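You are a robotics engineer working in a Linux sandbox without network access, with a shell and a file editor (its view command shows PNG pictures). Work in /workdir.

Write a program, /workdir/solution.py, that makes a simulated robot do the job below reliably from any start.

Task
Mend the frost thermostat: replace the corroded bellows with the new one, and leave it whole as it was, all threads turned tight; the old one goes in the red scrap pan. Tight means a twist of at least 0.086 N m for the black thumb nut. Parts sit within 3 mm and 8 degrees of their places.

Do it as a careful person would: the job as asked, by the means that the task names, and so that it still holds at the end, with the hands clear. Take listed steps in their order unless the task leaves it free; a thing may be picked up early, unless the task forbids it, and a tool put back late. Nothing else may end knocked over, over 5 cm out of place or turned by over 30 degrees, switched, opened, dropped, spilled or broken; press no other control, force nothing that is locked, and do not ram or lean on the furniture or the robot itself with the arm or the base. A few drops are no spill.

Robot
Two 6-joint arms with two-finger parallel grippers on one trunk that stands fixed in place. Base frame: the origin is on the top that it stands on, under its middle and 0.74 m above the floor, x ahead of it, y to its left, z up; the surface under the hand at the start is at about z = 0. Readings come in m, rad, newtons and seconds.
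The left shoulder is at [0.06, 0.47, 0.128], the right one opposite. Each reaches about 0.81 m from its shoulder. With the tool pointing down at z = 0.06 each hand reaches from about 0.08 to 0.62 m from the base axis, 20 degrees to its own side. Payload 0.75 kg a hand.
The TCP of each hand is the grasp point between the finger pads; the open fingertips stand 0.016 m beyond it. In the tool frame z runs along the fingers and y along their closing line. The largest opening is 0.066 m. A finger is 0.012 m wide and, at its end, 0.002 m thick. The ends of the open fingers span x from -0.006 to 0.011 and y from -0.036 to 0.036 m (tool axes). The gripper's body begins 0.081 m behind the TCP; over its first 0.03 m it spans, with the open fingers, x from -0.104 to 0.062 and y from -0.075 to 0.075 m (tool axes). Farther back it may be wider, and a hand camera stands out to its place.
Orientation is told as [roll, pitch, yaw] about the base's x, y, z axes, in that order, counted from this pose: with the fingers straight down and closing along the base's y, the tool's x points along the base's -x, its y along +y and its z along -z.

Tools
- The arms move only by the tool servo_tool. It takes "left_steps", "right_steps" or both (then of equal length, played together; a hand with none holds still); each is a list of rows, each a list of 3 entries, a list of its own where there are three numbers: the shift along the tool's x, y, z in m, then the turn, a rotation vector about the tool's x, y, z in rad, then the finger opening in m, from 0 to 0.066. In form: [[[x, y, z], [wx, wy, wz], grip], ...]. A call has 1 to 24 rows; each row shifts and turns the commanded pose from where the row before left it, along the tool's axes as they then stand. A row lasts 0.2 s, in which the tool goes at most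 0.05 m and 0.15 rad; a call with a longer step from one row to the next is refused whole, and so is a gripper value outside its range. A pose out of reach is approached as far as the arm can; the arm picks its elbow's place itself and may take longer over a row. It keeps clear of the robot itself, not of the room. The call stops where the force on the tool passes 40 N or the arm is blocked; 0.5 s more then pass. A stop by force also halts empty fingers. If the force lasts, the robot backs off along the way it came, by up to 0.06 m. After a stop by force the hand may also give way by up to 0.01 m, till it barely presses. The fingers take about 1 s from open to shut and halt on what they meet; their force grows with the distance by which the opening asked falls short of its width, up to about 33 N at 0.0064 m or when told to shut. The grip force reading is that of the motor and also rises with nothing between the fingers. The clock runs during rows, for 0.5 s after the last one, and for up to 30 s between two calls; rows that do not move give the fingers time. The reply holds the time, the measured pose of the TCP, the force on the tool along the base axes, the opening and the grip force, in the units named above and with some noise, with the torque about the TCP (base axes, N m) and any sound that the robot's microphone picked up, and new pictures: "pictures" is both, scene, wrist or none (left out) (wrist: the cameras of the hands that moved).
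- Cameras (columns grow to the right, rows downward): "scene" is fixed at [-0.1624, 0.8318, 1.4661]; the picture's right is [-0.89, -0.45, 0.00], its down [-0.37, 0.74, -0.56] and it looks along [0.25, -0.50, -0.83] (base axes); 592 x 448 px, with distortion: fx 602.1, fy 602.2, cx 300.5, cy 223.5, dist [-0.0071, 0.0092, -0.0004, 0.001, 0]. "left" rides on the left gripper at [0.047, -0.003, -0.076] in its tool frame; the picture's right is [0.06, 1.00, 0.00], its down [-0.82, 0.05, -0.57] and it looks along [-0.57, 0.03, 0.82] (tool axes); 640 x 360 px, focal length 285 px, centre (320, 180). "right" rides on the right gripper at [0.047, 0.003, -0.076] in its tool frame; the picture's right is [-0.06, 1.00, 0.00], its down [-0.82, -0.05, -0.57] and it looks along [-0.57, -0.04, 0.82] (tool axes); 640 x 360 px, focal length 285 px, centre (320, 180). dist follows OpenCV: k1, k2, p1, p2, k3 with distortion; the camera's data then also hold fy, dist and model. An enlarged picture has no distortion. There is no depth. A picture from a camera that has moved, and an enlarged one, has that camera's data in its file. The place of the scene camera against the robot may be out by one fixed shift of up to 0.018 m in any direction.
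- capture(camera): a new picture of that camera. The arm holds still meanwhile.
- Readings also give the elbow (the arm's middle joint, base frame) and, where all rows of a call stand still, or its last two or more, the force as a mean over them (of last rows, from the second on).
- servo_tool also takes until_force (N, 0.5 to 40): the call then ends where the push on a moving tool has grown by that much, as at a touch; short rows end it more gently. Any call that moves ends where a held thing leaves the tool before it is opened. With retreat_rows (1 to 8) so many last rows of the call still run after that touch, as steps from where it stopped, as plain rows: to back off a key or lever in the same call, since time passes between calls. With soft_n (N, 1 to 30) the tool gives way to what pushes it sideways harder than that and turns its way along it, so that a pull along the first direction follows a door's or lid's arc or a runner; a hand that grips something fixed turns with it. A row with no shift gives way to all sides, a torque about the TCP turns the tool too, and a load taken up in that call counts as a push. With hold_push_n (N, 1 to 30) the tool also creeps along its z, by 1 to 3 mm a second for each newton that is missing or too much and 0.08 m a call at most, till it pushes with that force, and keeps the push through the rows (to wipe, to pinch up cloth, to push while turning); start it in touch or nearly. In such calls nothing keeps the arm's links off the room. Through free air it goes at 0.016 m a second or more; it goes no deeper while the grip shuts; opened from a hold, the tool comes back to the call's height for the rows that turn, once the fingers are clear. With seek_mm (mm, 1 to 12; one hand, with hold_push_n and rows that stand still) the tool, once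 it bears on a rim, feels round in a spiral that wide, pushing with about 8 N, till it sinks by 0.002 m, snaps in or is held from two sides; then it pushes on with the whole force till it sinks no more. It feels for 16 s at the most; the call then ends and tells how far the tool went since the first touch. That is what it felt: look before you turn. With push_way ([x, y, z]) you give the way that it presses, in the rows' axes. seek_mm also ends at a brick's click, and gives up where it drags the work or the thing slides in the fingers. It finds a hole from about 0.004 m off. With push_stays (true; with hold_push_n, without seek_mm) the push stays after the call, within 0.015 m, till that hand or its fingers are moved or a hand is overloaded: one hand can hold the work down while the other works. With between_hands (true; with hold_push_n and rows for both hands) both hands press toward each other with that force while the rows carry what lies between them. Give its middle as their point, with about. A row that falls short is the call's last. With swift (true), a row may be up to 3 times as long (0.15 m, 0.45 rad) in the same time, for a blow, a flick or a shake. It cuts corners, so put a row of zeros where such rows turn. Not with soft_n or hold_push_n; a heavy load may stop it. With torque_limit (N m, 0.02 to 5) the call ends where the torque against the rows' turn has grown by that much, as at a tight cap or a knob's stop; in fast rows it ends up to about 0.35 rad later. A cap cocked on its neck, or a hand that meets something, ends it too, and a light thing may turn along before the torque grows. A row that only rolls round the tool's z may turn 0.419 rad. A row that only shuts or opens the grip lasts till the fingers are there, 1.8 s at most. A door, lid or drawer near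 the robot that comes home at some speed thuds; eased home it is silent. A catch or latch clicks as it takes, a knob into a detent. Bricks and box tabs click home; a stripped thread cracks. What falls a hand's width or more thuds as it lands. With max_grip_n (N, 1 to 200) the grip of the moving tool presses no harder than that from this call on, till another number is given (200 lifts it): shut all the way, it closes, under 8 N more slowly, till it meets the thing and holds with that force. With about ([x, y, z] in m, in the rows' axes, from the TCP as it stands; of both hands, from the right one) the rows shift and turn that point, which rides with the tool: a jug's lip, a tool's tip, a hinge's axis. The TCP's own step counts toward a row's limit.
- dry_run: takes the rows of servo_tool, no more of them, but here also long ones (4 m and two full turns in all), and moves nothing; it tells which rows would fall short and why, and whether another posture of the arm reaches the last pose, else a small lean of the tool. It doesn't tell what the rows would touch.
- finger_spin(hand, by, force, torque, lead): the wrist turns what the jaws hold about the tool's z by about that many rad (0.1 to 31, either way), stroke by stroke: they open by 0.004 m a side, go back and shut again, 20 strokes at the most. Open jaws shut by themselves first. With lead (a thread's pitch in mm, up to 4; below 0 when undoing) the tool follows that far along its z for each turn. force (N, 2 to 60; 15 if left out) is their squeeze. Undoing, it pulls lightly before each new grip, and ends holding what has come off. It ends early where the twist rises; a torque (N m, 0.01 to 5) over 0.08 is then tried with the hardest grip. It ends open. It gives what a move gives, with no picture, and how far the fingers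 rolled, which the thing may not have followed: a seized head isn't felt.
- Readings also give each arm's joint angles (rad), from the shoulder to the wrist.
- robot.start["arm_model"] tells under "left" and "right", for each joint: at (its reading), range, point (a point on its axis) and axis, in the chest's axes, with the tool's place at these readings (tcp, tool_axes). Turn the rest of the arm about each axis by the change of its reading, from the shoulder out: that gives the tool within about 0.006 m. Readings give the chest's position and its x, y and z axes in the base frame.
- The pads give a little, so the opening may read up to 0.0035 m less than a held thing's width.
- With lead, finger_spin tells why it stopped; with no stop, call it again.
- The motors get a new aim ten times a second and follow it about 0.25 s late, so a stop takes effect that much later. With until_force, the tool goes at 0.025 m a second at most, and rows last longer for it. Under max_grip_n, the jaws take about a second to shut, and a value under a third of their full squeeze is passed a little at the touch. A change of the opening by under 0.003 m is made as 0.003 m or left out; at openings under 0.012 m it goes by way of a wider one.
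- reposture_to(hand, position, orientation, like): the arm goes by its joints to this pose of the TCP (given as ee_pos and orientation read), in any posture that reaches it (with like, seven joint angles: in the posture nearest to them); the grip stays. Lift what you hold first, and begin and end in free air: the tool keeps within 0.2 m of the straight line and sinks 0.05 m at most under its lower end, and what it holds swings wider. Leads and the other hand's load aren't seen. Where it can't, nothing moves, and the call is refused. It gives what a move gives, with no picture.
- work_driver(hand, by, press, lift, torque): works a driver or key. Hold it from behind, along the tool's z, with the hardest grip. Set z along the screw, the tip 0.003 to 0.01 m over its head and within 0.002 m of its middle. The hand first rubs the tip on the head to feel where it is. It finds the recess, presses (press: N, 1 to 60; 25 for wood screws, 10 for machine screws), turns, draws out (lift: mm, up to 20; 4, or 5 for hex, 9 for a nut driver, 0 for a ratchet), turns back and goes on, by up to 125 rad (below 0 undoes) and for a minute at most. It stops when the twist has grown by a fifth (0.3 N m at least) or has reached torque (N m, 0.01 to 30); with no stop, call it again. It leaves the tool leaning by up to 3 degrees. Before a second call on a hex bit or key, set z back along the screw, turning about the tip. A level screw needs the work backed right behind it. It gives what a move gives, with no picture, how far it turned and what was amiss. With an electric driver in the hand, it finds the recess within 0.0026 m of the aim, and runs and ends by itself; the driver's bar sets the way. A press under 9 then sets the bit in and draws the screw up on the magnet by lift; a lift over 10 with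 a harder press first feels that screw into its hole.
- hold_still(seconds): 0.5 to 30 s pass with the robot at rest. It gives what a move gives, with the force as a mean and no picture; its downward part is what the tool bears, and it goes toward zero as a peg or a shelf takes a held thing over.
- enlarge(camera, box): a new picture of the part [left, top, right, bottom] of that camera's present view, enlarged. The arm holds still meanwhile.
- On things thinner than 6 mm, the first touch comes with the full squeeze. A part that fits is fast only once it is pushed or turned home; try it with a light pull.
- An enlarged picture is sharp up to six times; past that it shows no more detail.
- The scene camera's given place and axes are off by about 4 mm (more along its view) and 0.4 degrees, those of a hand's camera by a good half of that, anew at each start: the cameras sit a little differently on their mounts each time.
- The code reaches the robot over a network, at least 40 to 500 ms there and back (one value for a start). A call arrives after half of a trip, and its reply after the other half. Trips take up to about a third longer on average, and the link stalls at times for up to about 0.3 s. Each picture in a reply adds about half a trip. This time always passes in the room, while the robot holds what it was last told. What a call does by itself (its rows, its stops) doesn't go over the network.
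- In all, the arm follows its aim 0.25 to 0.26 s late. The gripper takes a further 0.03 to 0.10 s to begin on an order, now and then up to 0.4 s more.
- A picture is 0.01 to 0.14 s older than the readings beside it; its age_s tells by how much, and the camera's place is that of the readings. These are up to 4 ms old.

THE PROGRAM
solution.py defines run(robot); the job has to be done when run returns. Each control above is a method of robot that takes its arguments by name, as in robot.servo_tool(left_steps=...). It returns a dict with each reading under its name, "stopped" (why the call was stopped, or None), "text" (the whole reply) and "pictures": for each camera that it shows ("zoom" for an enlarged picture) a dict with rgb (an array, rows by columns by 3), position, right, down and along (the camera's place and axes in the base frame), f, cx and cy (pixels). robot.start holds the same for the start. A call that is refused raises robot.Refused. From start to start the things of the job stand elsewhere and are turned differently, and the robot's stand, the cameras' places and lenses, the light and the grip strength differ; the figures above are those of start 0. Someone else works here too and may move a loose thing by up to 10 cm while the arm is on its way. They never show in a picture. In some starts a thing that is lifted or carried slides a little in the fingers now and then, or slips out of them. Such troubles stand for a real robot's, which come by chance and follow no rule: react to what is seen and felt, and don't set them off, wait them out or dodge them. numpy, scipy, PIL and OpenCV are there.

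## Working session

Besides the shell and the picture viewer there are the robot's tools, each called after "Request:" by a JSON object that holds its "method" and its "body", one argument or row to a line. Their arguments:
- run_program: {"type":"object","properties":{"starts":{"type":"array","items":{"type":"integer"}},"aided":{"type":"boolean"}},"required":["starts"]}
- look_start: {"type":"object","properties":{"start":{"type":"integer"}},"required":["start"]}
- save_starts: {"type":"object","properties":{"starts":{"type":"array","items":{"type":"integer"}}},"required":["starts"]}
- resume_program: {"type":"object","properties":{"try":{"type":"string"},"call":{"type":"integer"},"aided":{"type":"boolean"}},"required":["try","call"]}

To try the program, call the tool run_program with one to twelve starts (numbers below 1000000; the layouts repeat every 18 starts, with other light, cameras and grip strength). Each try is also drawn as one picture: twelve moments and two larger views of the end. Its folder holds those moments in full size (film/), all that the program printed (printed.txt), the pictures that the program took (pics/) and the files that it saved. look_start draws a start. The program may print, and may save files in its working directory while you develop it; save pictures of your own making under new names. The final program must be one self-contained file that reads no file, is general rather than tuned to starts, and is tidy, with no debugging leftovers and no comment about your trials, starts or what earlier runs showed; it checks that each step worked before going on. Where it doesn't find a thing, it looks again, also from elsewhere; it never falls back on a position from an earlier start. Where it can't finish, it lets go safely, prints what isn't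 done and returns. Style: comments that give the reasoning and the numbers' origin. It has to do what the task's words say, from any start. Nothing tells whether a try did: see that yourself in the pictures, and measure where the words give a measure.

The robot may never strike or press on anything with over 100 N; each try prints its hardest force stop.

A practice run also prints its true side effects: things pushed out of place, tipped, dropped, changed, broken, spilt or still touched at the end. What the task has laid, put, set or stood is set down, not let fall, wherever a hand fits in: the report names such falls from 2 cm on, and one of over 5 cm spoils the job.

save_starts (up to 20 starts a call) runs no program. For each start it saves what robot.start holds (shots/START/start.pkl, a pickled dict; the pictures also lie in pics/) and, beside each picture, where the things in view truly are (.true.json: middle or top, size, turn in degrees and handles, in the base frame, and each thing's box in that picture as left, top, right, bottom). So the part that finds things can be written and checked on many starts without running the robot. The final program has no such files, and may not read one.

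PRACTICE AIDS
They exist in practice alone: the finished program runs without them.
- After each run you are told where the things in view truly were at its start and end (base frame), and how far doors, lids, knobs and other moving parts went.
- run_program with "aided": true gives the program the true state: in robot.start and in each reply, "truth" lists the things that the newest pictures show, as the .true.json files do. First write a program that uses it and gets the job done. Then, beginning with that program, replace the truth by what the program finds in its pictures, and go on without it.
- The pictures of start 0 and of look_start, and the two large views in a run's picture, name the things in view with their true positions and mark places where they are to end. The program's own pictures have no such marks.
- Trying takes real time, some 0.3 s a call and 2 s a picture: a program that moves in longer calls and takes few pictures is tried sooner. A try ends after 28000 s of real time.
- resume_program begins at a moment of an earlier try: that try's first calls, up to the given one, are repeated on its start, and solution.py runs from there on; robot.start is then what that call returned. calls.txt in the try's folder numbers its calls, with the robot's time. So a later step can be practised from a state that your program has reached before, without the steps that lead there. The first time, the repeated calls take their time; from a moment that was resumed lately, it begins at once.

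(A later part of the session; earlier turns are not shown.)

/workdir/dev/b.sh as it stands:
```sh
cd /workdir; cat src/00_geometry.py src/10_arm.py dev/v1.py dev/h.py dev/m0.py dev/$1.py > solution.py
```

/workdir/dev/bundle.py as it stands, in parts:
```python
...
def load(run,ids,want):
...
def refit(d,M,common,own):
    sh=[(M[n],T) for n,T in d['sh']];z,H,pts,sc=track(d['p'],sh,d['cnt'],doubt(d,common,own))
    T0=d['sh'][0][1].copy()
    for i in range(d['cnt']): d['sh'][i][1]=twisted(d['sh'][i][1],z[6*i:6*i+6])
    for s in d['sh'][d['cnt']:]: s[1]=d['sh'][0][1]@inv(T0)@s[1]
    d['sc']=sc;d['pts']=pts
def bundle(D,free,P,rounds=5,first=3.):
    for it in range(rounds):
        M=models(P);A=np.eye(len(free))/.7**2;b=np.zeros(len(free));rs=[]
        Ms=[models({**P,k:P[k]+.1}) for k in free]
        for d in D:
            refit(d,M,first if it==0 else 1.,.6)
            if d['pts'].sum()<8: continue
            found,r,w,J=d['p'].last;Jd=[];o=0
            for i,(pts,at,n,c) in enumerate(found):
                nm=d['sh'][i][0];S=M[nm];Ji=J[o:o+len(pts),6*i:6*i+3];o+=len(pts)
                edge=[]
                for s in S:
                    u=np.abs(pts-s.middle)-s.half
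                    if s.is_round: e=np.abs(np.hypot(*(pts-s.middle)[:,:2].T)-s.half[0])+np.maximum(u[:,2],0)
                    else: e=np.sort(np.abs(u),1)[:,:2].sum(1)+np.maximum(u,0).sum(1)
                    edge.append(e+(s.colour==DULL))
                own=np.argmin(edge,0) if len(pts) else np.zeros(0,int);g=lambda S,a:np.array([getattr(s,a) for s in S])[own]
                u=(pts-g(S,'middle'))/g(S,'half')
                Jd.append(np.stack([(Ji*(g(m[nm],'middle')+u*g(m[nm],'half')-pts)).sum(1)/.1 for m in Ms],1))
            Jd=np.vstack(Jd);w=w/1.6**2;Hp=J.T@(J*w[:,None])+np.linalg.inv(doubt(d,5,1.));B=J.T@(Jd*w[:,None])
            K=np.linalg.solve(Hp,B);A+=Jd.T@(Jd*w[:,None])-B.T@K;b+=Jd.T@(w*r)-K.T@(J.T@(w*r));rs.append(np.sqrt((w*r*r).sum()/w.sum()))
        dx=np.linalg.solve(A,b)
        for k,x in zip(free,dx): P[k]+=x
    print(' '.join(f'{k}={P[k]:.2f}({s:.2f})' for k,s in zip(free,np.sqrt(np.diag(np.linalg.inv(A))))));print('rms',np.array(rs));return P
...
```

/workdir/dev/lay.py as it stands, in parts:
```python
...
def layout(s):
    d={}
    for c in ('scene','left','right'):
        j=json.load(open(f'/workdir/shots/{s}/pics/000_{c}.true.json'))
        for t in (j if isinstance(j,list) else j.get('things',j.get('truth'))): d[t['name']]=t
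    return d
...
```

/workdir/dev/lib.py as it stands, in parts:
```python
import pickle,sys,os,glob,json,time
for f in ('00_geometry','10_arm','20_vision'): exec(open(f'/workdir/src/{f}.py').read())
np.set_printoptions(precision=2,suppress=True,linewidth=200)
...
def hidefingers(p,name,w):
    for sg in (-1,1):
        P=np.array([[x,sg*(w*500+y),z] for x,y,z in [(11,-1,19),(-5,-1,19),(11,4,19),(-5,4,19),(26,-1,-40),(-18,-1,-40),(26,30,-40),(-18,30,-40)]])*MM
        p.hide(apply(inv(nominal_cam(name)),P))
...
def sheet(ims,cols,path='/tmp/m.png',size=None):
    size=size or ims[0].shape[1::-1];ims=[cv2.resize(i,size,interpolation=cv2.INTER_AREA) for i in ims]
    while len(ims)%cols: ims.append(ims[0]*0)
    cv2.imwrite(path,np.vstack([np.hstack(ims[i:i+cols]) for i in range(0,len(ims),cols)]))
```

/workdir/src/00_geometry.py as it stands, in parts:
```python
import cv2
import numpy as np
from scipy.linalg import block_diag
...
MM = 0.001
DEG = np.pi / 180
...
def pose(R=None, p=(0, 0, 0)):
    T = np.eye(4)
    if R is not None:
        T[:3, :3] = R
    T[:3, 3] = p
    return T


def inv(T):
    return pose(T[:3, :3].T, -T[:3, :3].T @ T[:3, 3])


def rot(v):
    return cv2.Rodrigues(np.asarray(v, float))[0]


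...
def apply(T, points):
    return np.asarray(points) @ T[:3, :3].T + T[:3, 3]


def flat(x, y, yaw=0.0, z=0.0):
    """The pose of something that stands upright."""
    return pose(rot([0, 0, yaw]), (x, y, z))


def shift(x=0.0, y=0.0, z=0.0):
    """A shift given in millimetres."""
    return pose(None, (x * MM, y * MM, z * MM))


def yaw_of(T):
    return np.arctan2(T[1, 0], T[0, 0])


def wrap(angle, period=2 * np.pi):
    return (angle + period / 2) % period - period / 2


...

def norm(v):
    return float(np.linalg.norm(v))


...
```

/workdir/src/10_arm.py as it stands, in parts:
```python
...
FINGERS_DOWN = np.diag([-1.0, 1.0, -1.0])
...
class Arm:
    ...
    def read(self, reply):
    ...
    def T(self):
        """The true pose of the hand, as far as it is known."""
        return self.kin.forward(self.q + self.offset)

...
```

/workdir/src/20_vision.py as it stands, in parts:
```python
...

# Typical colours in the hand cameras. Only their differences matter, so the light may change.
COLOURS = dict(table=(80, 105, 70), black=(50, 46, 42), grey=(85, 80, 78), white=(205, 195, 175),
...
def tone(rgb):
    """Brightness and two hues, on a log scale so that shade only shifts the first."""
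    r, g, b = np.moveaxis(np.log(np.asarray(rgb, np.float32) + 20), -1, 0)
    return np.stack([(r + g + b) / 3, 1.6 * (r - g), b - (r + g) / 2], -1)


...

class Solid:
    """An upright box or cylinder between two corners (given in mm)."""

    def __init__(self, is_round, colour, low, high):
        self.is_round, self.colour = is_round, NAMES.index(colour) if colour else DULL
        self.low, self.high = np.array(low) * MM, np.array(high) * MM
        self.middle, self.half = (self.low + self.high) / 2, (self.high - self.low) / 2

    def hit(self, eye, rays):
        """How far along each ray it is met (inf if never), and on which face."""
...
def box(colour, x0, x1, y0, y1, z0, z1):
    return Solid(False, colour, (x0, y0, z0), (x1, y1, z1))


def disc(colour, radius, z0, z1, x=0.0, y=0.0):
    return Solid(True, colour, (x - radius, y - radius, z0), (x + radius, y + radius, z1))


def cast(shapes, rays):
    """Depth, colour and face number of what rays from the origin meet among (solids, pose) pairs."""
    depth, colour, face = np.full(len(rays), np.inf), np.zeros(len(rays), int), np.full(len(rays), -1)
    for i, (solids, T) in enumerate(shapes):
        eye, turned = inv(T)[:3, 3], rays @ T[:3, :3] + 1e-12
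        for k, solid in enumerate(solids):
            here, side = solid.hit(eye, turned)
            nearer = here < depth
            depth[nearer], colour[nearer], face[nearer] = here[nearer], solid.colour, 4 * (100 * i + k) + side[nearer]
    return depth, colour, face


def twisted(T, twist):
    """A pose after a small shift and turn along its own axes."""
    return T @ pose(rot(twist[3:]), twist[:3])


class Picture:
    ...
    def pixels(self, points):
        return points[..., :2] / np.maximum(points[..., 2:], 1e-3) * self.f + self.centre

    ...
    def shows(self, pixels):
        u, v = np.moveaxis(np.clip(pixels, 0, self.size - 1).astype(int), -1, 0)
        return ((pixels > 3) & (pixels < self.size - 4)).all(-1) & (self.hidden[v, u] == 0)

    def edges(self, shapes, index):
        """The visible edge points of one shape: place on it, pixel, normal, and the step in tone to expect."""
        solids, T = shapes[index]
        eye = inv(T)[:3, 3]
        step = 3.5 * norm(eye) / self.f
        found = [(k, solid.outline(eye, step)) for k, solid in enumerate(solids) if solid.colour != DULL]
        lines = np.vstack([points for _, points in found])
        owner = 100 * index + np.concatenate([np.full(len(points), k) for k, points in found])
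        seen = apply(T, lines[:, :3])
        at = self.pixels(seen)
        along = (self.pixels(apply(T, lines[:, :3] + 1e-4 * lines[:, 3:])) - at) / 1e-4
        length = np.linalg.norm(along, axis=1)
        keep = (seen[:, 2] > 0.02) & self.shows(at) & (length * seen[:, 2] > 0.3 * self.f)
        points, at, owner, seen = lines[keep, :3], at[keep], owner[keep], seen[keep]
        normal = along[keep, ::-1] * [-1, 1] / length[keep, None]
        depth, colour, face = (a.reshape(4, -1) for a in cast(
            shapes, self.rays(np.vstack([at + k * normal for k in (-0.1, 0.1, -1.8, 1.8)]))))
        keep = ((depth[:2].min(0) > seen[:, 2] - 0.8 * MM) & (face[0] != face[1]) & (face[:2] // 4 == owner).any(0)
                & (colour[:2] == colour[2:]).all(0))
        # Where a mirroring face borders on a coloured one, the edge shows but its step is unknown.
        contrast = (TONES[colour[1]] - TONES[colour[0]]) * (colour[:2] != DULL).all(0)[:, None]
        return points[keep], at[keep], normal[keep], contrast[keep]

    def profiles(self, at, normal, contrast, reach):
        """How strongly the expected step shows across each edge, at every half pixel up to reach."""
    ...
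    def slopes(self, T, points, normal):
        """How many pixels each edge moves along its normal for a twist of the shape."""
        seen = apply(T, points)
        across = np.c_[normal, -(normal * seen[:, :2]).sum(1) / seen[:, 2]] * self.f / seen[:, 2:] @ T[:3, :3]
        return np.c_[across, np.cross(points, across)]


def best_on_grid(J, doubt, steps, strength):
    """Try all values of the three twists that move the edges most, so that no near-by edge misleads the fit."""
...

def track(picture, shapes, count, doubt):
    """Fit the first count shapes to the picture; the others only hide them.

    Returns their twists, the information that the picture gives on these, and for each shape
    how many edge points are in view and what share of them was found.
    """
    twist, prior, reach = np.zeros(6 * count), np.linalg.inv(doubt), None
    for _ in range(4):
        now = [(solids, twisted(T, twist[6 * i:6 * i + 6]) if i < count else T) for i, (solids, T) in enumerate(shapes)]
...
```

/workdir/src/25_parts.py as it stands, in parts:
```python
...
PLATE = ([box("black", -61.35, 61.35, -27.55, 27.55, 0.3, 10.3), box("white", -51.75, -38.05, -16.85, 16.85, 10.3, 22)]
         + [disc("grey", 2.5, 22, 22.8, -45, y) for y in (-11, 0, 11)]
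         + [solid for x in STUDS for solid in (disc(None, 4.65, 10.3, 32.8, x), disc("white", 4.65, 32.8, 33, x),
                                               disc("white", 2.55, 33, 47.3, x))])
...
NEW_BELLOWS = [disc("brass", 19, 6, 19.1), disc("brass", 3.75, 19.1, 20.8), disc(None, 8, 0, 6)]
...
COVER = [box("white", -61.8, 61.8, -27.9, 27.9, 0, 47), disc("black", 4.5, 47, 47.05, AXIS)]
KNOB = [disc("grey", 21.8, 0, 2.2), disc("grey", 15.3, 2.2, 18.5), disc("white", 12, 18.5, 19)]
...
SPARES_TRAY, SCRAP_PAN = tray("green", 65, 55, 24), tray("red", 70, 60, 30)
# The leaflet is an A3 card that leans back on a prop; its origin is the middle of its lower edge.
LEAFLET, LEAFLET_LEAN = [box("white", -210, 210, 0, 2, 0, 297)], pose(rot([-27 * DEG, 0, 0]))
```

View /tmp/m.png

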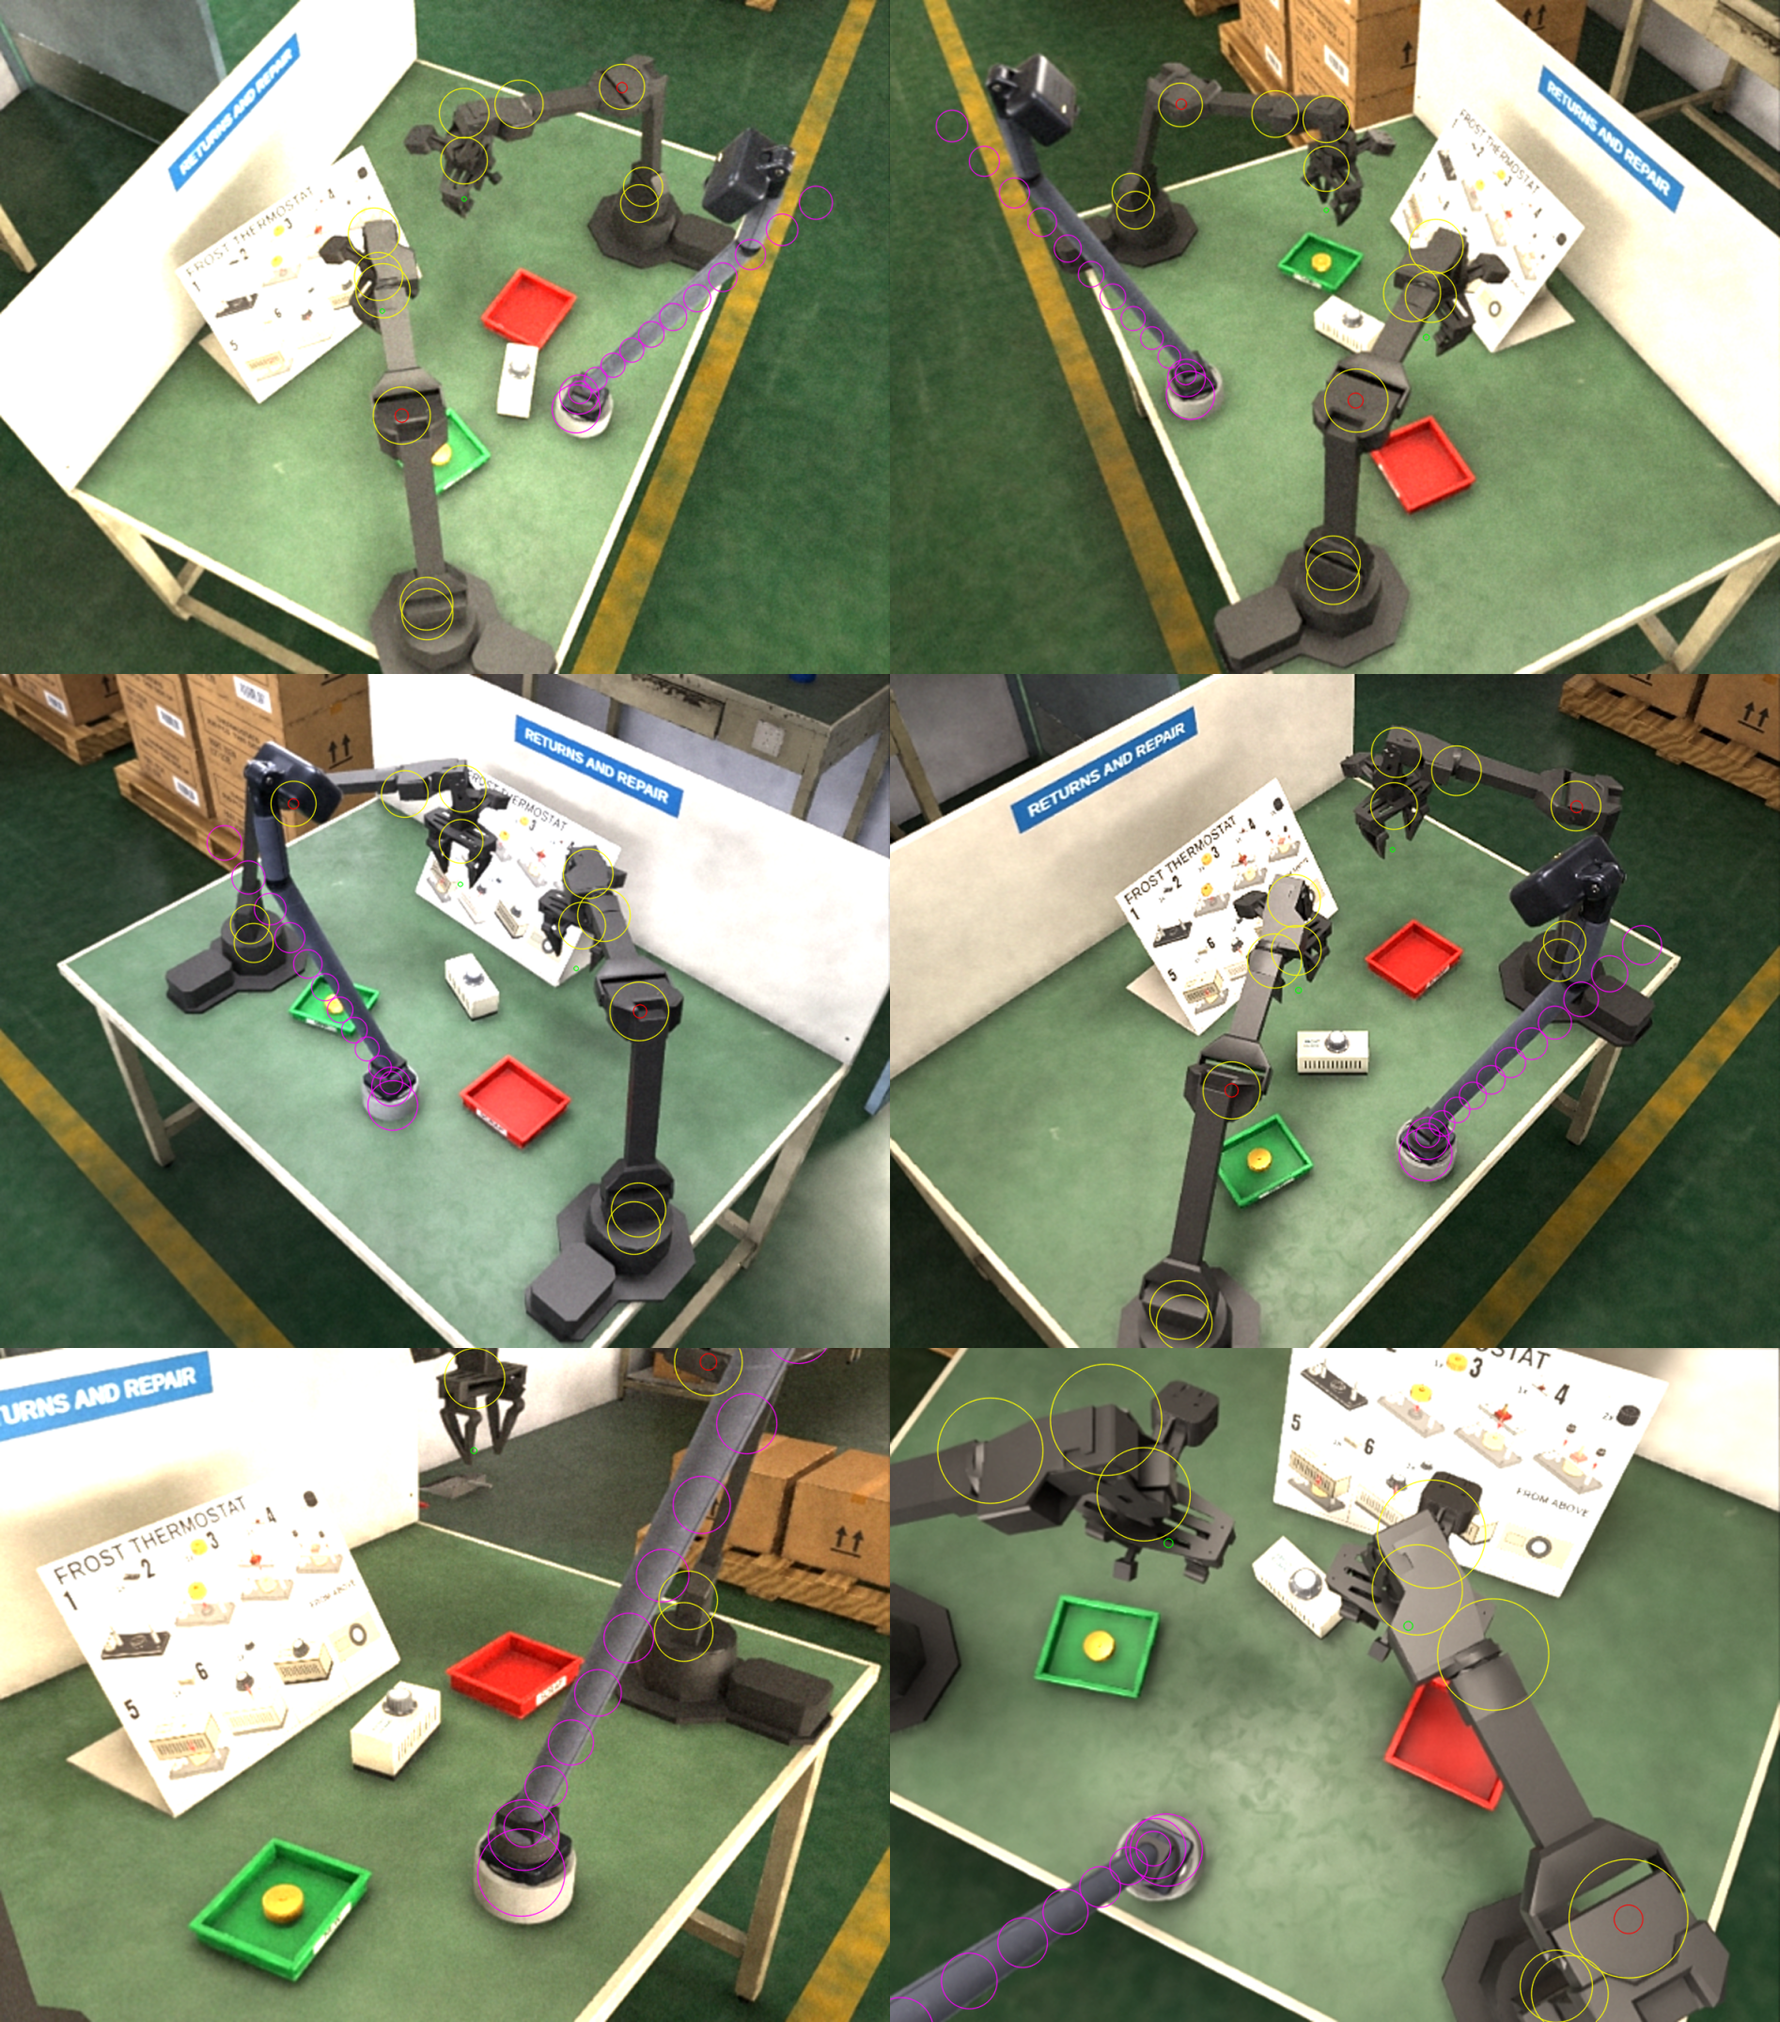

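```bash
cd /workdir; cat > /tmp/a.py <<'EOF'
exec(open('/workdir/dev/lib.py').read());exec(open('/workdir/src/25_parts.py').read());sys.path.insert(0,'dev');from lay import layout
acc={}
for s in range(36):
    if s==28: continue
    st=pickle.load(open(f'shots/{s}/start.pkl','rb'));d=layout(s%18)
    if s%18!=10: d.update(layout(s%18+18))
    for c in ('scene','left','right'):
        p=Picture(st['pictures'][c]);C=inv(p.told)
        if c!='scene': hidefingers(p,c,.066)
        # table tone = mode of greenish
        t=p.tone[::3,::3].reshape(-1,3);g=t[(t[:,1]<-.05)&(t[:,1]>-.6)&(t[:,0]>4.0)&(p.hidden[::3,::3].ravel()==0)]
        if len(g)>500: acc.setdefault(('table',c=='scene'),[]).append(np.median(g,0))
        if c!='scene': continue
        for n,off,z in (('vented cover',(35,15),57),('spares tray',(38,30),4),('scrap pan',(0,0),4),('new bellows',(0,0),23)):
            if n not in d: continue
            uv=p.pixels(apply(C@flat(*d[n]['centre'][:2],d[n]['yaw']*DEG),np.r_[off,z]*MM))
            if p.shows(uv):
                u,v=uv.astype(int);acc.setdefault(n,[]).append(np.median(p.tone[v-1:v+2,u-1:u+2].reshape(-1,3),0))
for k,v in acc.items(): v=np.array(v);print(k,len(v),np.percentile(v,[10,25,50,75,90],axis=0).T.round(2).tolist())
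print(dict(zip(NAMES,TONES.round(2).tolist())))
EOF
python3 /tmp/a.py
```

```text
('table', True) 35 [[4.46, 4.54, 4.58, 4.65, 4.7], [-0.28, -0.26, -0.23, -0.2, -0.16], [-0.24, -0.22, -0.2, -0.17, -0.14]]
vented cover 35 [[5.02, 5.29, 5.4, 5.46, 5.54], [-0.0, 0.06, 0.09, 0.12, 0.15], [-0.21, -0.2, -0.17, -0.11, -0.09]]
spares tray 34 [[4.13, 4.32, 4.41, 4.55, 4.67], [-1.43, -1.32, -1.22, -0.84, -0.59], [-0.29, -0.27, -0.24, -0.21, -0.14]]
scrap pan 35 [[4.25, 4.37, 4.53, 4.74, 4.81], [0.13, 0.79, 1.72, 1.98, 2.14], [-0.85, -0.79, -0.64, -0.34, -0.14]]
new bellows 35 [[4.74, 4.81, 4.94, 5.08, 5.23], [0.02, 0.29, 0.34, 0.4, 0.44], [-1.08, -1.03, -0.98, -0.85, -0.32]]
('table', False) 70 [[4.35, 4.45, 4.6, 4.69, 4.75], [-0.3, -0.27, -0.23, -0.21, -0.18], [-0.24, -0.22, -0.19, -0.16, -0.12]]
{'table': [4.64, -0.36, -0.22], 'black': [4.19, 0.09, -0.09], 'grey': [4.61, 0.08, -0.04], 'white': [5.35, 0.07, -0.12], 'red': [4.37, 2.07, -0.85], 'green': [4.34, -1.98, -0.25], 'brass': [4.88, 0.42, -1.06], 'rust': [4.39, 0.4, -0.44]}
```

```bash
cd /workdir; python3 - <<'EOF'
s=open('src/20_vision.py').read()
a=s.index("# Typical colours");b=s.index("class Solid")
s=s[:a]+'''# Each colour as the cameras mostly show it, and how far its three tones (see below) stray with the light.
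COLOURS = dict(table=((82, 98, 68), (0.6, 0.09, 0.14)), black=((50, 46, 42), (0.4, 0.09, 0.12)),
               grey=((78, 73, 70), (0.35, 0.09, 0.12)), white=((205, 195, 175), (0.27, 0.11, 0.14)),
               red=((180, 42, 32), (0.6, 0.5, 0.4)), green=((45, 130, 52), (0.6, 0.35, 0.2)),
               brass=((195, 145, 48), (0.45, 0.2, 0.25)), rust=((85, 64, 42), (0.4, 0.16, 0.16)))
NAMES = list(COLOURS)
TABLE, GREEN = NAMES.index("table"), NAMES.index("green")
DULL = len(NAMES)        # mirrors its surroundings or hardly shows: it hides things but gives no edges


def tone(rgb):
    """Brightness and two hues, on a log scale so that shade only shifts the first."""
    r, g, b = np.moveaxis(np.log(np.asarray(rgb, np.float32) + 20), -1, 0)
    return np.stack([(r + g + b) / 3, 1.6 * (r - g), b - (r + g) / 2], -1)


TONES = np.vstack([tone([rgb for rgb, _ in COLOURS.values()]), np.zeros(3)])


'''+s[b:]
s=s.replace('''        for k, solid in enumerate(solids):
            here, side = solid.hit(eye, turned)
            nearer = here < depth
            depth[nearer], colour[nearer], face[nearer] = here[nearer], solid.colour, 4 * (100 * i + k) + side[nearer]
''','''        for k, solid in enumerate(solids):
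            way = solid.middle - eye
            near = np.flatnonzero((turned @ way) ** 2 >= (way @ way - solid.half @ solid.half) * length)
            if len(near):
                here, side = solid.hit(eye, turned[near])
                nearer = here < depth[near]
                near = near[nearer]
                depth[near], colour[near], face[near] = here[nearer], solid.colour, 4 * (100 * i + k) + side[nearer]
''').replace('''    for i, (solids, T) in enumerate(shapes):
        eye, turned''','''    length = (rays ** 2).sum(1)
    for i, (solids, T) in enumerate(shapes):
        eye, turned''')
s=s.replace('''    def edges(self, shapes, index):''','''    @cached_property
    def likeness(self):
        """For each pixel and colour, 0 to 1: how well they agree. The green top shows the camera's colour cast."""
        tones = self.tone[self.hidden == 0]
        top = tones[(np.abs(tones - TONES[TABLE]) < [0.6, 0.18, 0.2]).all(1)]
        cast_off = (np.median(top, 0) - TONES[TABLE]) * [0.5, 1, 1] if len(top) > 5000 else 0
        layers = [1 / (1 + (((self.tone - cast_off - middle) / spread) ** 2).sum(-1) ** 2 / 25)
                  for middle, (_, spread) in zip(TONES, COLOURS.values())]
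        return np.float32(layers + [0 * layers[0]]) * (self.hidden == 0)

    def edges(self, shapes, index):''')
open('src/20_vision.py','w').write(s)
s=open('src/00_geometry.py').read()
s=s.replace("import cv2\n","from functools import cached_property\n\nimport cv2\n",1)
s=s.replace('''def norm(v):''','''def adjoint(T):
    """Takes a small shift and turn along the axes of T to the axes that T is given in."""
    R = T[:3, :3]
    return np.block([[R, np.cross(np.eye(3), T[:3, 3]) @ R], [0 * R, R]])


def norm(v):''')
open('src/00_geometry.py','w').write(s)
EOF
cat > /tmp/a.py <<'EOF'
exec(open('/workdir/dev/lib.py').read())
ims=[]
def cls(p):
    L=p.likeness[:-1];pal=np.array([(0,90,0),(0,0,255),(120,120,255),(255,255,255),(255,0,0),(0,255,0),(255,220,0),(200,100,200)])
    return (pal[L.argmax(0)]*L.max(0)[...,None]).astype('uint8')[...,::-1].copy()
for s,c in ((2,'scene'),(16,'scene'),(8,'left'),(14,'right')):
    st=pickle.load(open(f'shots/{s}/start.pkl','rb'));p=Picture(st['pictures'][c])
    if c!='scene': hidefingers(p,c,.066)
    ims+=[p.rgb[...,::-1].copy(),cls(p)]
for run,i in (('027',2),('027',4),('026',4),('028',11)):
    t,r,k=pickle.load(open(f'runs/{run}_start13/log.pkl','rb'))[i-1];p=Picture(r['pictures']['right']);hidefingers(p,'right',k['w']);ims+=[p.rgb[...,::-1].copy(),cls(p)]
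sheet(ims,4,size=(480,300))
EOF
python3 /tmp/a.py
```

```text
(no output)
```

View /tmp/m.png

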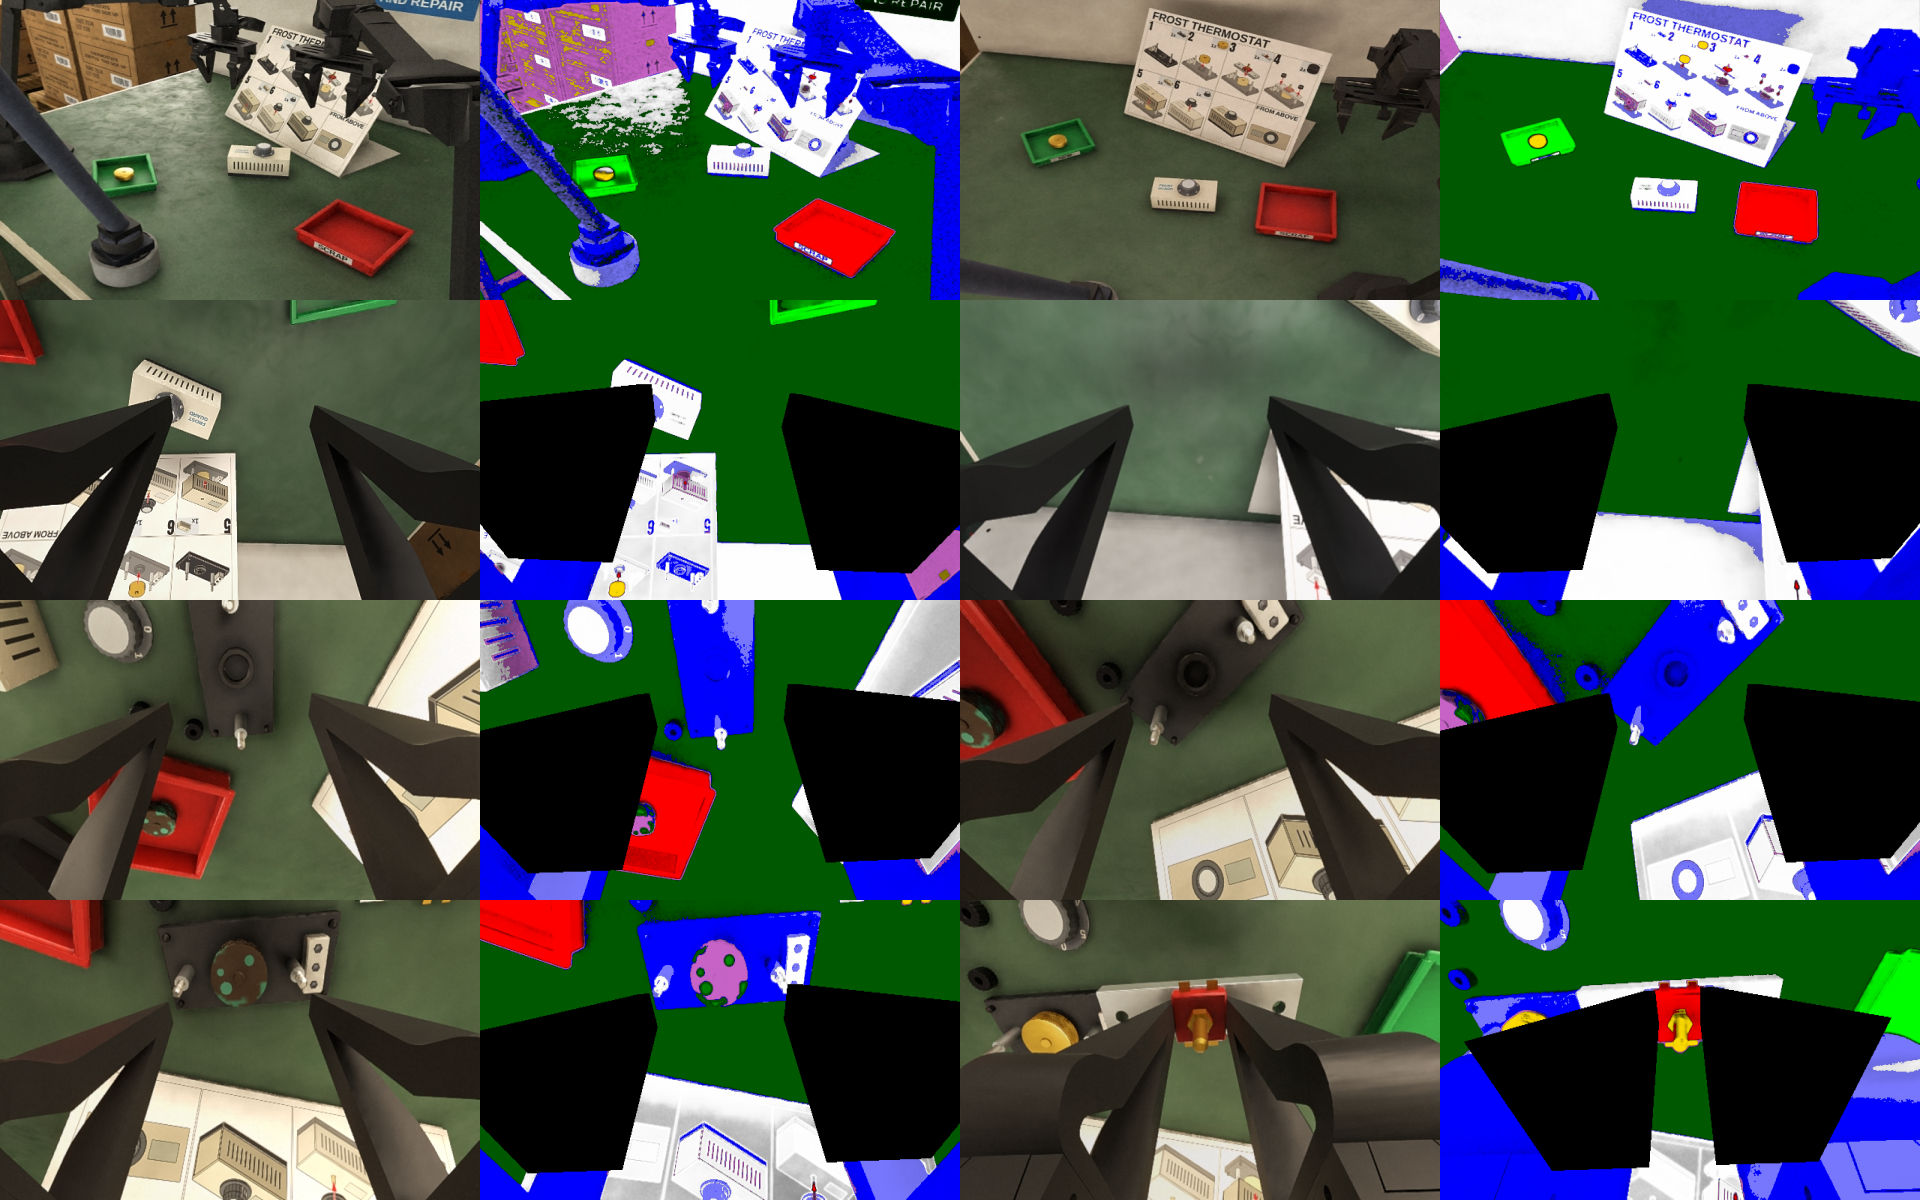

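```bash
cd /workdir; python3 - <<'EOF'
s=open('src/20_vision.py').read()
a=s.index("def track(")
s=s[:a]+'''def agreement(normals, found):
    """The share of the edges that were found, in the direction where it is worst.

    Something that has slid along its length still matches with its long sides; this does not let it pass.
    """
    everything = normals.T @ normals + 4 * np.eye(2)
    return float(np.linalg.eigvals(np.linalg.solve(everything, normals.T * found @ normals + 1.2 * np.eye(2))).real.min())


def track(picture, shapes, count, doubt):
    """Fit the first count shapes to the picture; the others only hide them.

    Returns their twists, the information that the picture gives on these, and how well each
    shape and then all of them together agree with the picture.
    """
    twist, prior, reach = np.zeros(6 * count), np.linalg.inv(doubt), None
    for _ in range(3):
        now = [(solids, twisted(T, twist[6 * i:6 * i + 6]) if i < count else T) for i, (solids, T) in enumerate(shapes)]
        found = [picture.edges(now, i) for i in range(count)]
        owner = np.concatenate([np.full(len(edges[0]), i) for i, edges in enumerate(found)])
        if len(owner) < 8:
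            return 0 * twist, 0 * doubt, np.zeros(count + 1)
        J = block_diag(*[picture.slopes(now[i][1], found[i][0], found[i][2]) for i in range(count)])
        first = reach is None
        reach = int(np.clip(2 + 4 * np.sqrt((J @ doubt * J).sum(1).mean()), 3, 40)) if first else max(2, min(reach // 2, 5))
        _, at, normal, contrast = (np.vstack(column) for column in zip(*found))
        steps, step = picture.profiles(at, normal, contrast, reach)
        strength = step ** 2 / (step ** 2 + 0.1 ** 2) * np.sqrt(np.minimum(step / 0.6, 1))
        change = best_on_grid(J, doubt, steps, strength.astype(np.float32)) if first and reach > 4 else 0 * twist
        left, middle, right = step[:, :-2], step[:, 1:-1], step[:, 2:]
        places = steps[1:-1] + np.clip(0.25 * (left - right) / np.minimum(left - 2 * middle + right, -1e-9), -0.25, 0.25)
        strength = strength[:, 1:-1] * ((middle >= left) & (middle > right))
        rows, sure = np.arange(len(J)), np.linalg.norm(contrast, axis=1) > 0.2
        for width in np.geomspace(min(0.6 * reach, 2.5), 0.8, 4):
            likely = strength * np.exp(-0.5 * ((places - (J @ change)[:, None]) / width) ** 2)
            best = likely.argmax(1)
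            weight = likely[rows, best] / (likely[rows, best] + 0.1)
            weighted = J.T * weight * np.where(sure, 1, 0.3) / (2 * width) ** 2    # neighbours share their errors
            information = weighted @ J
            change = np.linalg.solve(information + prior, weighted @ places[rows, best] - prior @ twist)
        twist = twist + change
    picture.last = found, places[rows, best] - J @ change, weight * np.where(sure, 1, 0.3), J  # DEV
    sets = [sure & (owner == i) for i in range(count)] + [sure]
    return twist, information, np.array([agreement(normal[chosen], weight[chosen] > 0.45) for chosen in sets])


def pattern(shapes, size):
    """Points on top of upright shapes with their colours, and a ring round them at the table's and at their height."""
    step = size / 14
    grid = np.arange(-0.62 * size, 0.62 * size, step)
    xy = np.stack(np.meshgrid(grid, grid), -1)
    above = pose(FINGERS_DOWN, (0, 0, 20.0))             # from this far the rays are all but parallel
    rays = apply(inv(above), np.c_[xy.reshape(-1, 2), np.zeros(len(grid) ** 2)])
    depth, colour, _ = cast([(solids, inv(above) @ T) for solids, T in shapes], rays / rays[:, 2:])
    inside = np.isfinite(depth).reshape(xy.shape[:2])
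    height = np.where(inside, above[2, 3] - depth.reshape(inside.shape), 0)
    ring = cv2.dilate(inside.astype(np.uint8), np.ones((3, 3))).astype(bool) & ~inside
    rim = cv2.dilate(height, np.ones((3, 3)))[ring]
    return np.c_[xy[inside], height[inside]], colour[inside.ravel()], np.c_[xy[ring], 0 * rim], np.c_[xy[ring], rim]


def vote(views, shapes, size, centre, radius, height=0.0, is_round=False):
    """Search round centre for where the colours of all (picture, camera pose) views fit the shapes.

    Returns the best few as (fit, pose); a plain view from one camera gives about 1.
    """
    top, colour, low_ring, high_ring = pattern(shapes, size)
    main = np.bincount(colour).argmax()
    share = 1 / np.sqrt(np.bincount(colour))[colour]      # a small patch of another colour tells much
    share /= share.sum()

    def lookup(picture, C, places, points):
        cos, sin = np.cos(places[:, 2:]), np.sin(places[:, 2:])
        world = np.stack([places[:, :1] + cos * points[:, 0] - sin * points[:, 1],
                          places[:, 1:2] + sin * points[:, 0] + cos * points[:, 1], 0 * cos + points[:, 2] + height], -1)
        at = picture.pixels(apply(inv(C), world))
        u, v = np.moveaxis(np.clip(at + 0.5, 0, picture.size - 1).astype(int), -1, 0)
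        return v, u, ((at > 0) & (at < picture.size)).all(-1)

    def fit(places, some=slice(None), with_ring=True):
        total = np.zeros(len(places))
        for picture, C in views:
            like = picture.likeness
            v, u, seen = lookup(picture, C, places, top[some])
            total += ((like[colour[some], v, u] - like[TABLE, v, u] - 0.15 * (picture.hidden[v, u] == 0)) * seen) @ share[some]
            if with_ring:
                rings = [lookup(picture, C, places, ring) for ring in (low_ring, high_ring)]
                total += 0.6 * np.max([(np.maximum(like[TABLE, v, u], like[GREEN, v, u] * (main != GREEN)) - like[main, v, u]
                                        - 0.4 * (picture.hidden[v, u] == 0)) * seen for v, u, seen in rings], 0).mean(1)
        return total

    def grid(reach, step, turns):
        line = np.arange(-np.floor(reach / step), np.floor(reach / step) + 1) * step
        return np.stack(np.meshgrid(line, line, turns), -1).reshape(-1, 3)

    step = min(size / 7, 0.02)
    cells = grid(radius, step, [0.0]) + np.r_[centre, 0]
    middle = np.argsort(np.hypot(*top[:, :2].T))[:9]
    cells = cells[np.argsort(-fit(cells, middle, False))[:400]]
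    turn = 0 if is_round else 15 * DEG
    places = (cells[:, None] + grid(0, 1, [0.0] if is_round else np.arange(24) * turn)).reshape(-1, 3)
    scores, results = fit(places), []
    for _ in range(6):
        best = places[scores.argmax()]
        scores[(np.hypot(*(places - best)[:, :2].T) < 0.3 * size) & (np.abs(wrap(places[:, 2] - best[2])) < 40 * DEG)] = -np.inf
        for fine in (3, 8):
            near = best + grid(2.01 / fine * step, step / fine, np.unique(np.arange(-2, 3) * turn / fine))
            near_scores = fit(near)
            best = near[np.argmax(near_scores - 0.01 * np.hypot(*(near - best)[:, :2].T) / size)]
        results.append((near_scores.max(), flat(*best, height)))
    return sorted(results, key=lambda result: -result[0])
'''
s=s.replace('''        lines = np.vstack([points for _, points in found])''','''        lines = np.vstack([points for _, points in found])''')
open('src/20_vision.py','w').write(s)
s=open('src/25_parts.py').read()
a=s.index("# The leaflet is")
s=s[:a]+'''# The leaflet is an A3 card that leans back on a prop; its origin is under the card's middle.
CARD, CARD_PLACE = [box("white", -210, 210, 0, 2, 0, 297)], pose(rot([-26.5 * DEG, 0, 0]), (0, -66 * MM, 0))
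PROP = [box(None, -210, 210, 20, 130, 0, 150)]
# The robot's own middle post, which leans back from a round foot at the origin.
POST_FOOT = [disc(None, 46, 0, 45), disc(None, 42, 45, 75), disc(None, 32, 75, 115)]
POST, POST_PLACE = [disc(None, 23, 0, 650)], pose(rot([0, -17.5 * DEG, 0]), (0, 0, 0.08))
'''
open('src/25_parts.py','w').write(s)
s=open('dev/bundle.py').read()
s=s.replace("z,H,pts,sc=track(","z,H,sc=track(").replace("d['sc']=sc;d['pts']=pts","d['sc']=sc").replace("if d['pts'].sum()<8","if d['sc'][-1]==0")
open('dev/bundle.py','w').write(s)
s=open('dev/lib.py').read()
s=s.replace("(26,-1,-40),(-18,-1,-40),(26,30,-40),(-18,30,-40)]","(26,-1,-40),(-18,-1,-40),(26,60,-40),(-22,-1,-75),(-22,80,-75)]").replace("'20_vision')","'20_vision','25_parts')")
open('dev/lib.py','w').write(s)
EOF
cat > /tmp/a.py <<'EOF'
exec(open('/workdir/dev/lib.py').read());sys.path.insert(0,'dev');from lay import layout
I=np.eye(4)
M=dict(th=([(PLATE,I),(COVER,shift(z=10)),(KNOB,shift(8,0,58))],.124,'vented cover',2*np.pi),tray=([(SPARES_TRAY,I),(NEW_BELLOWS,shift(z=4))],.13,'spares tray',np.pi),pan=([(SCRAP_PAN,I)],.14,'scrap pan',np.pi),leaf=([(CARD,CARD_PLACE)],.42,'leaflet',2*np.pi))
for s in list(range(18))+[20,24,27,35]:
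    st=pickle.load(open(f'shots/{s}/start.pkl','rb'));d=layout(s%18)
    if s%18!=10: d.update(layout(s%18+18))
    V=[]
    for c in ('scene','left','right'):
        p=Picture(st['pictures'][c])
        if c!='scene': hidefingers(p,c,.066)
        V.append((p,p.told))
    out='%2d'%s;t=time.time()
    for k,(sh,size,n,per) in M.items():
        R=vote(V,sh,size,(.1,0),.75);T=R[0][1]
        if n in d:
            Tt=flat(*d[n]['centre'][:2],d[n]['yaw']*DEG)@shift(y=-30 if k=='leaf' else 0);e=(T-Tt)[:2,3]*1000;y=wrap(yaw_of(T)-yaw_of(Tt),per)/DEG
        else: e=T[:2,3]*1000;y=yaw_of(T)/DEG
        far=[r[0] for r in R if norm((r[1]-T)[:2,3])>.5*size]
        out+=' | %s %.2f/%.2f %4.0f %4.0f %4.0f%s'%(k,R[0][0],far[0] if far else 0,*e,y,' ' if n in d else '*')
    print(out,'%.1fs'%(time.time()-t))
EOF
python3 /tmp/a.py
```

```text
 0 | th 0.70/0.62  315 -142 -130  | tray 0.28/0.04  -20  -21    4  | pan 0.72/0.00  -16  -46  -88  | leaf 1.01/0.65   -9  -12   -1  3.7s
 1 | th 1.10/0.91  508 -122  148  | tray 0.80/0.00    9   14    1  | pan 0.87/0.00   -1   24  -88  | leaf 0.97/0.83    0    6   -3  3.6s
 2 | th 1.59/1.09   -3    8   -1  | tray 0.46/0.00   -7    4    2  | pan 1.04/0.00    6    4    9  | leaf 1.06/0.00  -15    8   -3  3.8s
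 3 | th 1.28/1.27  476 -238  157  | tray 0.93/0.00   16    8    2  | pan 1.05/0.00   19  -23   89  | leaf 1.11/1.00  147 -461 -174  3.4s
 4 | th 1.56/1.46    6  -13    2  | tray 0.75/0.00    8    2    2  | pan 0.63/0.00   23  -33   90  | leaf 0.96/0.66   10    2   -0  3.7s
 5 | th 1.91/1.19   10    0    2  | tray 0.78/0.00    8    9    3  | pan 1.06/0.00    6   19   88  | leaf 0.81/0.74  168 -511 -149  3.5s
 6 | th 0.79/0.68 -284  -17 -137  | tray 0.83/0.00  -10    8   -1  | pan 0.21/0.14   38 -502    8  | leaf 0.35/0.34 -589   57 -135* 3.3s
 7 | th 1.51/0.84   -5    4   -0  | tray 0.53/0.00   -3   -7   89  | pan 0.82/0.00    7   -3   89  | leaf 0.76/0.55   -1 -119 -145  3.3s
 8 | th 1.24/0.73  -15   -2   -6  | tray 0.72/0.00   -8   17  -89  | pan 1.17/0.00  -14   21    0  | leaf 1.09/0.00  -39  -14    0  3.5s
 9 | th 0.61/0.54    8   -4  -32  | tray 0.60/0.00  -12   14   -1  | pan 0.23/0.21   -9   79   27  | leaf 0.60/0.57 -482  632  -50* 3.5s
10 | th 0.95/0.00  418 -238 -176  | tray 0.34/0.00    3  285  132* | pan 0.78/0.00    4   23  -90  | leaf 1.11/0.00    4  -14   -3  3.7s
11 | th 1.22/0.96   13   11   -4  | tray 0.66/0.00   31   44   89  | pan 0.66/0.00    1    6   -0  | leaf 0.61/0.52   82  212  138  3.7s
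12 | th 0.81/0.74  385 -425 -166  | tray 0.77/0.00   -1    3    0  | pan 0.41/0.00   -2   20   89  | leaf 1.03/0.72   -9   26 -178  3.4s
13 | th 1.47/0.00  441 -444  169  | tray 0.68/0.00    7   -3   -0  | pan 0.73/0.59   -2   12   87  | leaf 1.13/0.80  206 -401  177  3.4s
14 | th 1.07/1.05   17   15 -178  | tray 0.36/0.00   16   40    3  | pan 0.76/0.00   20    8  -90  | leaf 0.92/0.79    6   -7    0  3.7s
15 | th 1.13/0.00  547 -459   49  | tray 0.61/0.00   11  -12    1  | pan 1.11/0.00   10    4   88  | leaf 0.88/0.00   -2   15    2  3.3s
16 | th 1.54/1.31  461  600  170  | tray 0.96/0.00    4   11   -1  | pan 0.92/0.00   12   16   87  | leaf 1.02/0.77  157  485 -161  3.4s
17 | th 0.52/0.47 -551  200   97  | tray 0.10/0.07  428  566  -19  | pan 0.75/0.00   -2   10  -88  | leaf 0.65/0.47 -324 -347   35* 3.5s
20 | th 1.20/0.00  395 -240  145  | tray 0.74/0.00   -1  -11  -89  | pan 1.02/0.00   -3   13    0  | leaf 0.89/0.73   -4  -28    2  3.3s
24 | th 0.69/0.57 -587  -38 -139  | tray 0.76/0.00   -1   -7   -0  | pan 0.53/0.00  -24   30   -2  | leaf 0.66/0.56 -515  -72  -45* 3.1s
27 | th 0.55/0.55 -584  335  157  | tray 0.73/0.00    2   10  -89  | pan 0.21/0.11   40 -537  -22  | leaf 0.58/0.00 -227   98  108* 2.9s
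35 | th 0.89/0.45 -205 -192  100  | tray 0.92/0.00   -6   -3   -0  | pan 0.51/0.00  -37  -17   72  | leaf 0.45/0.35 -552  522  118* 3.1s
```

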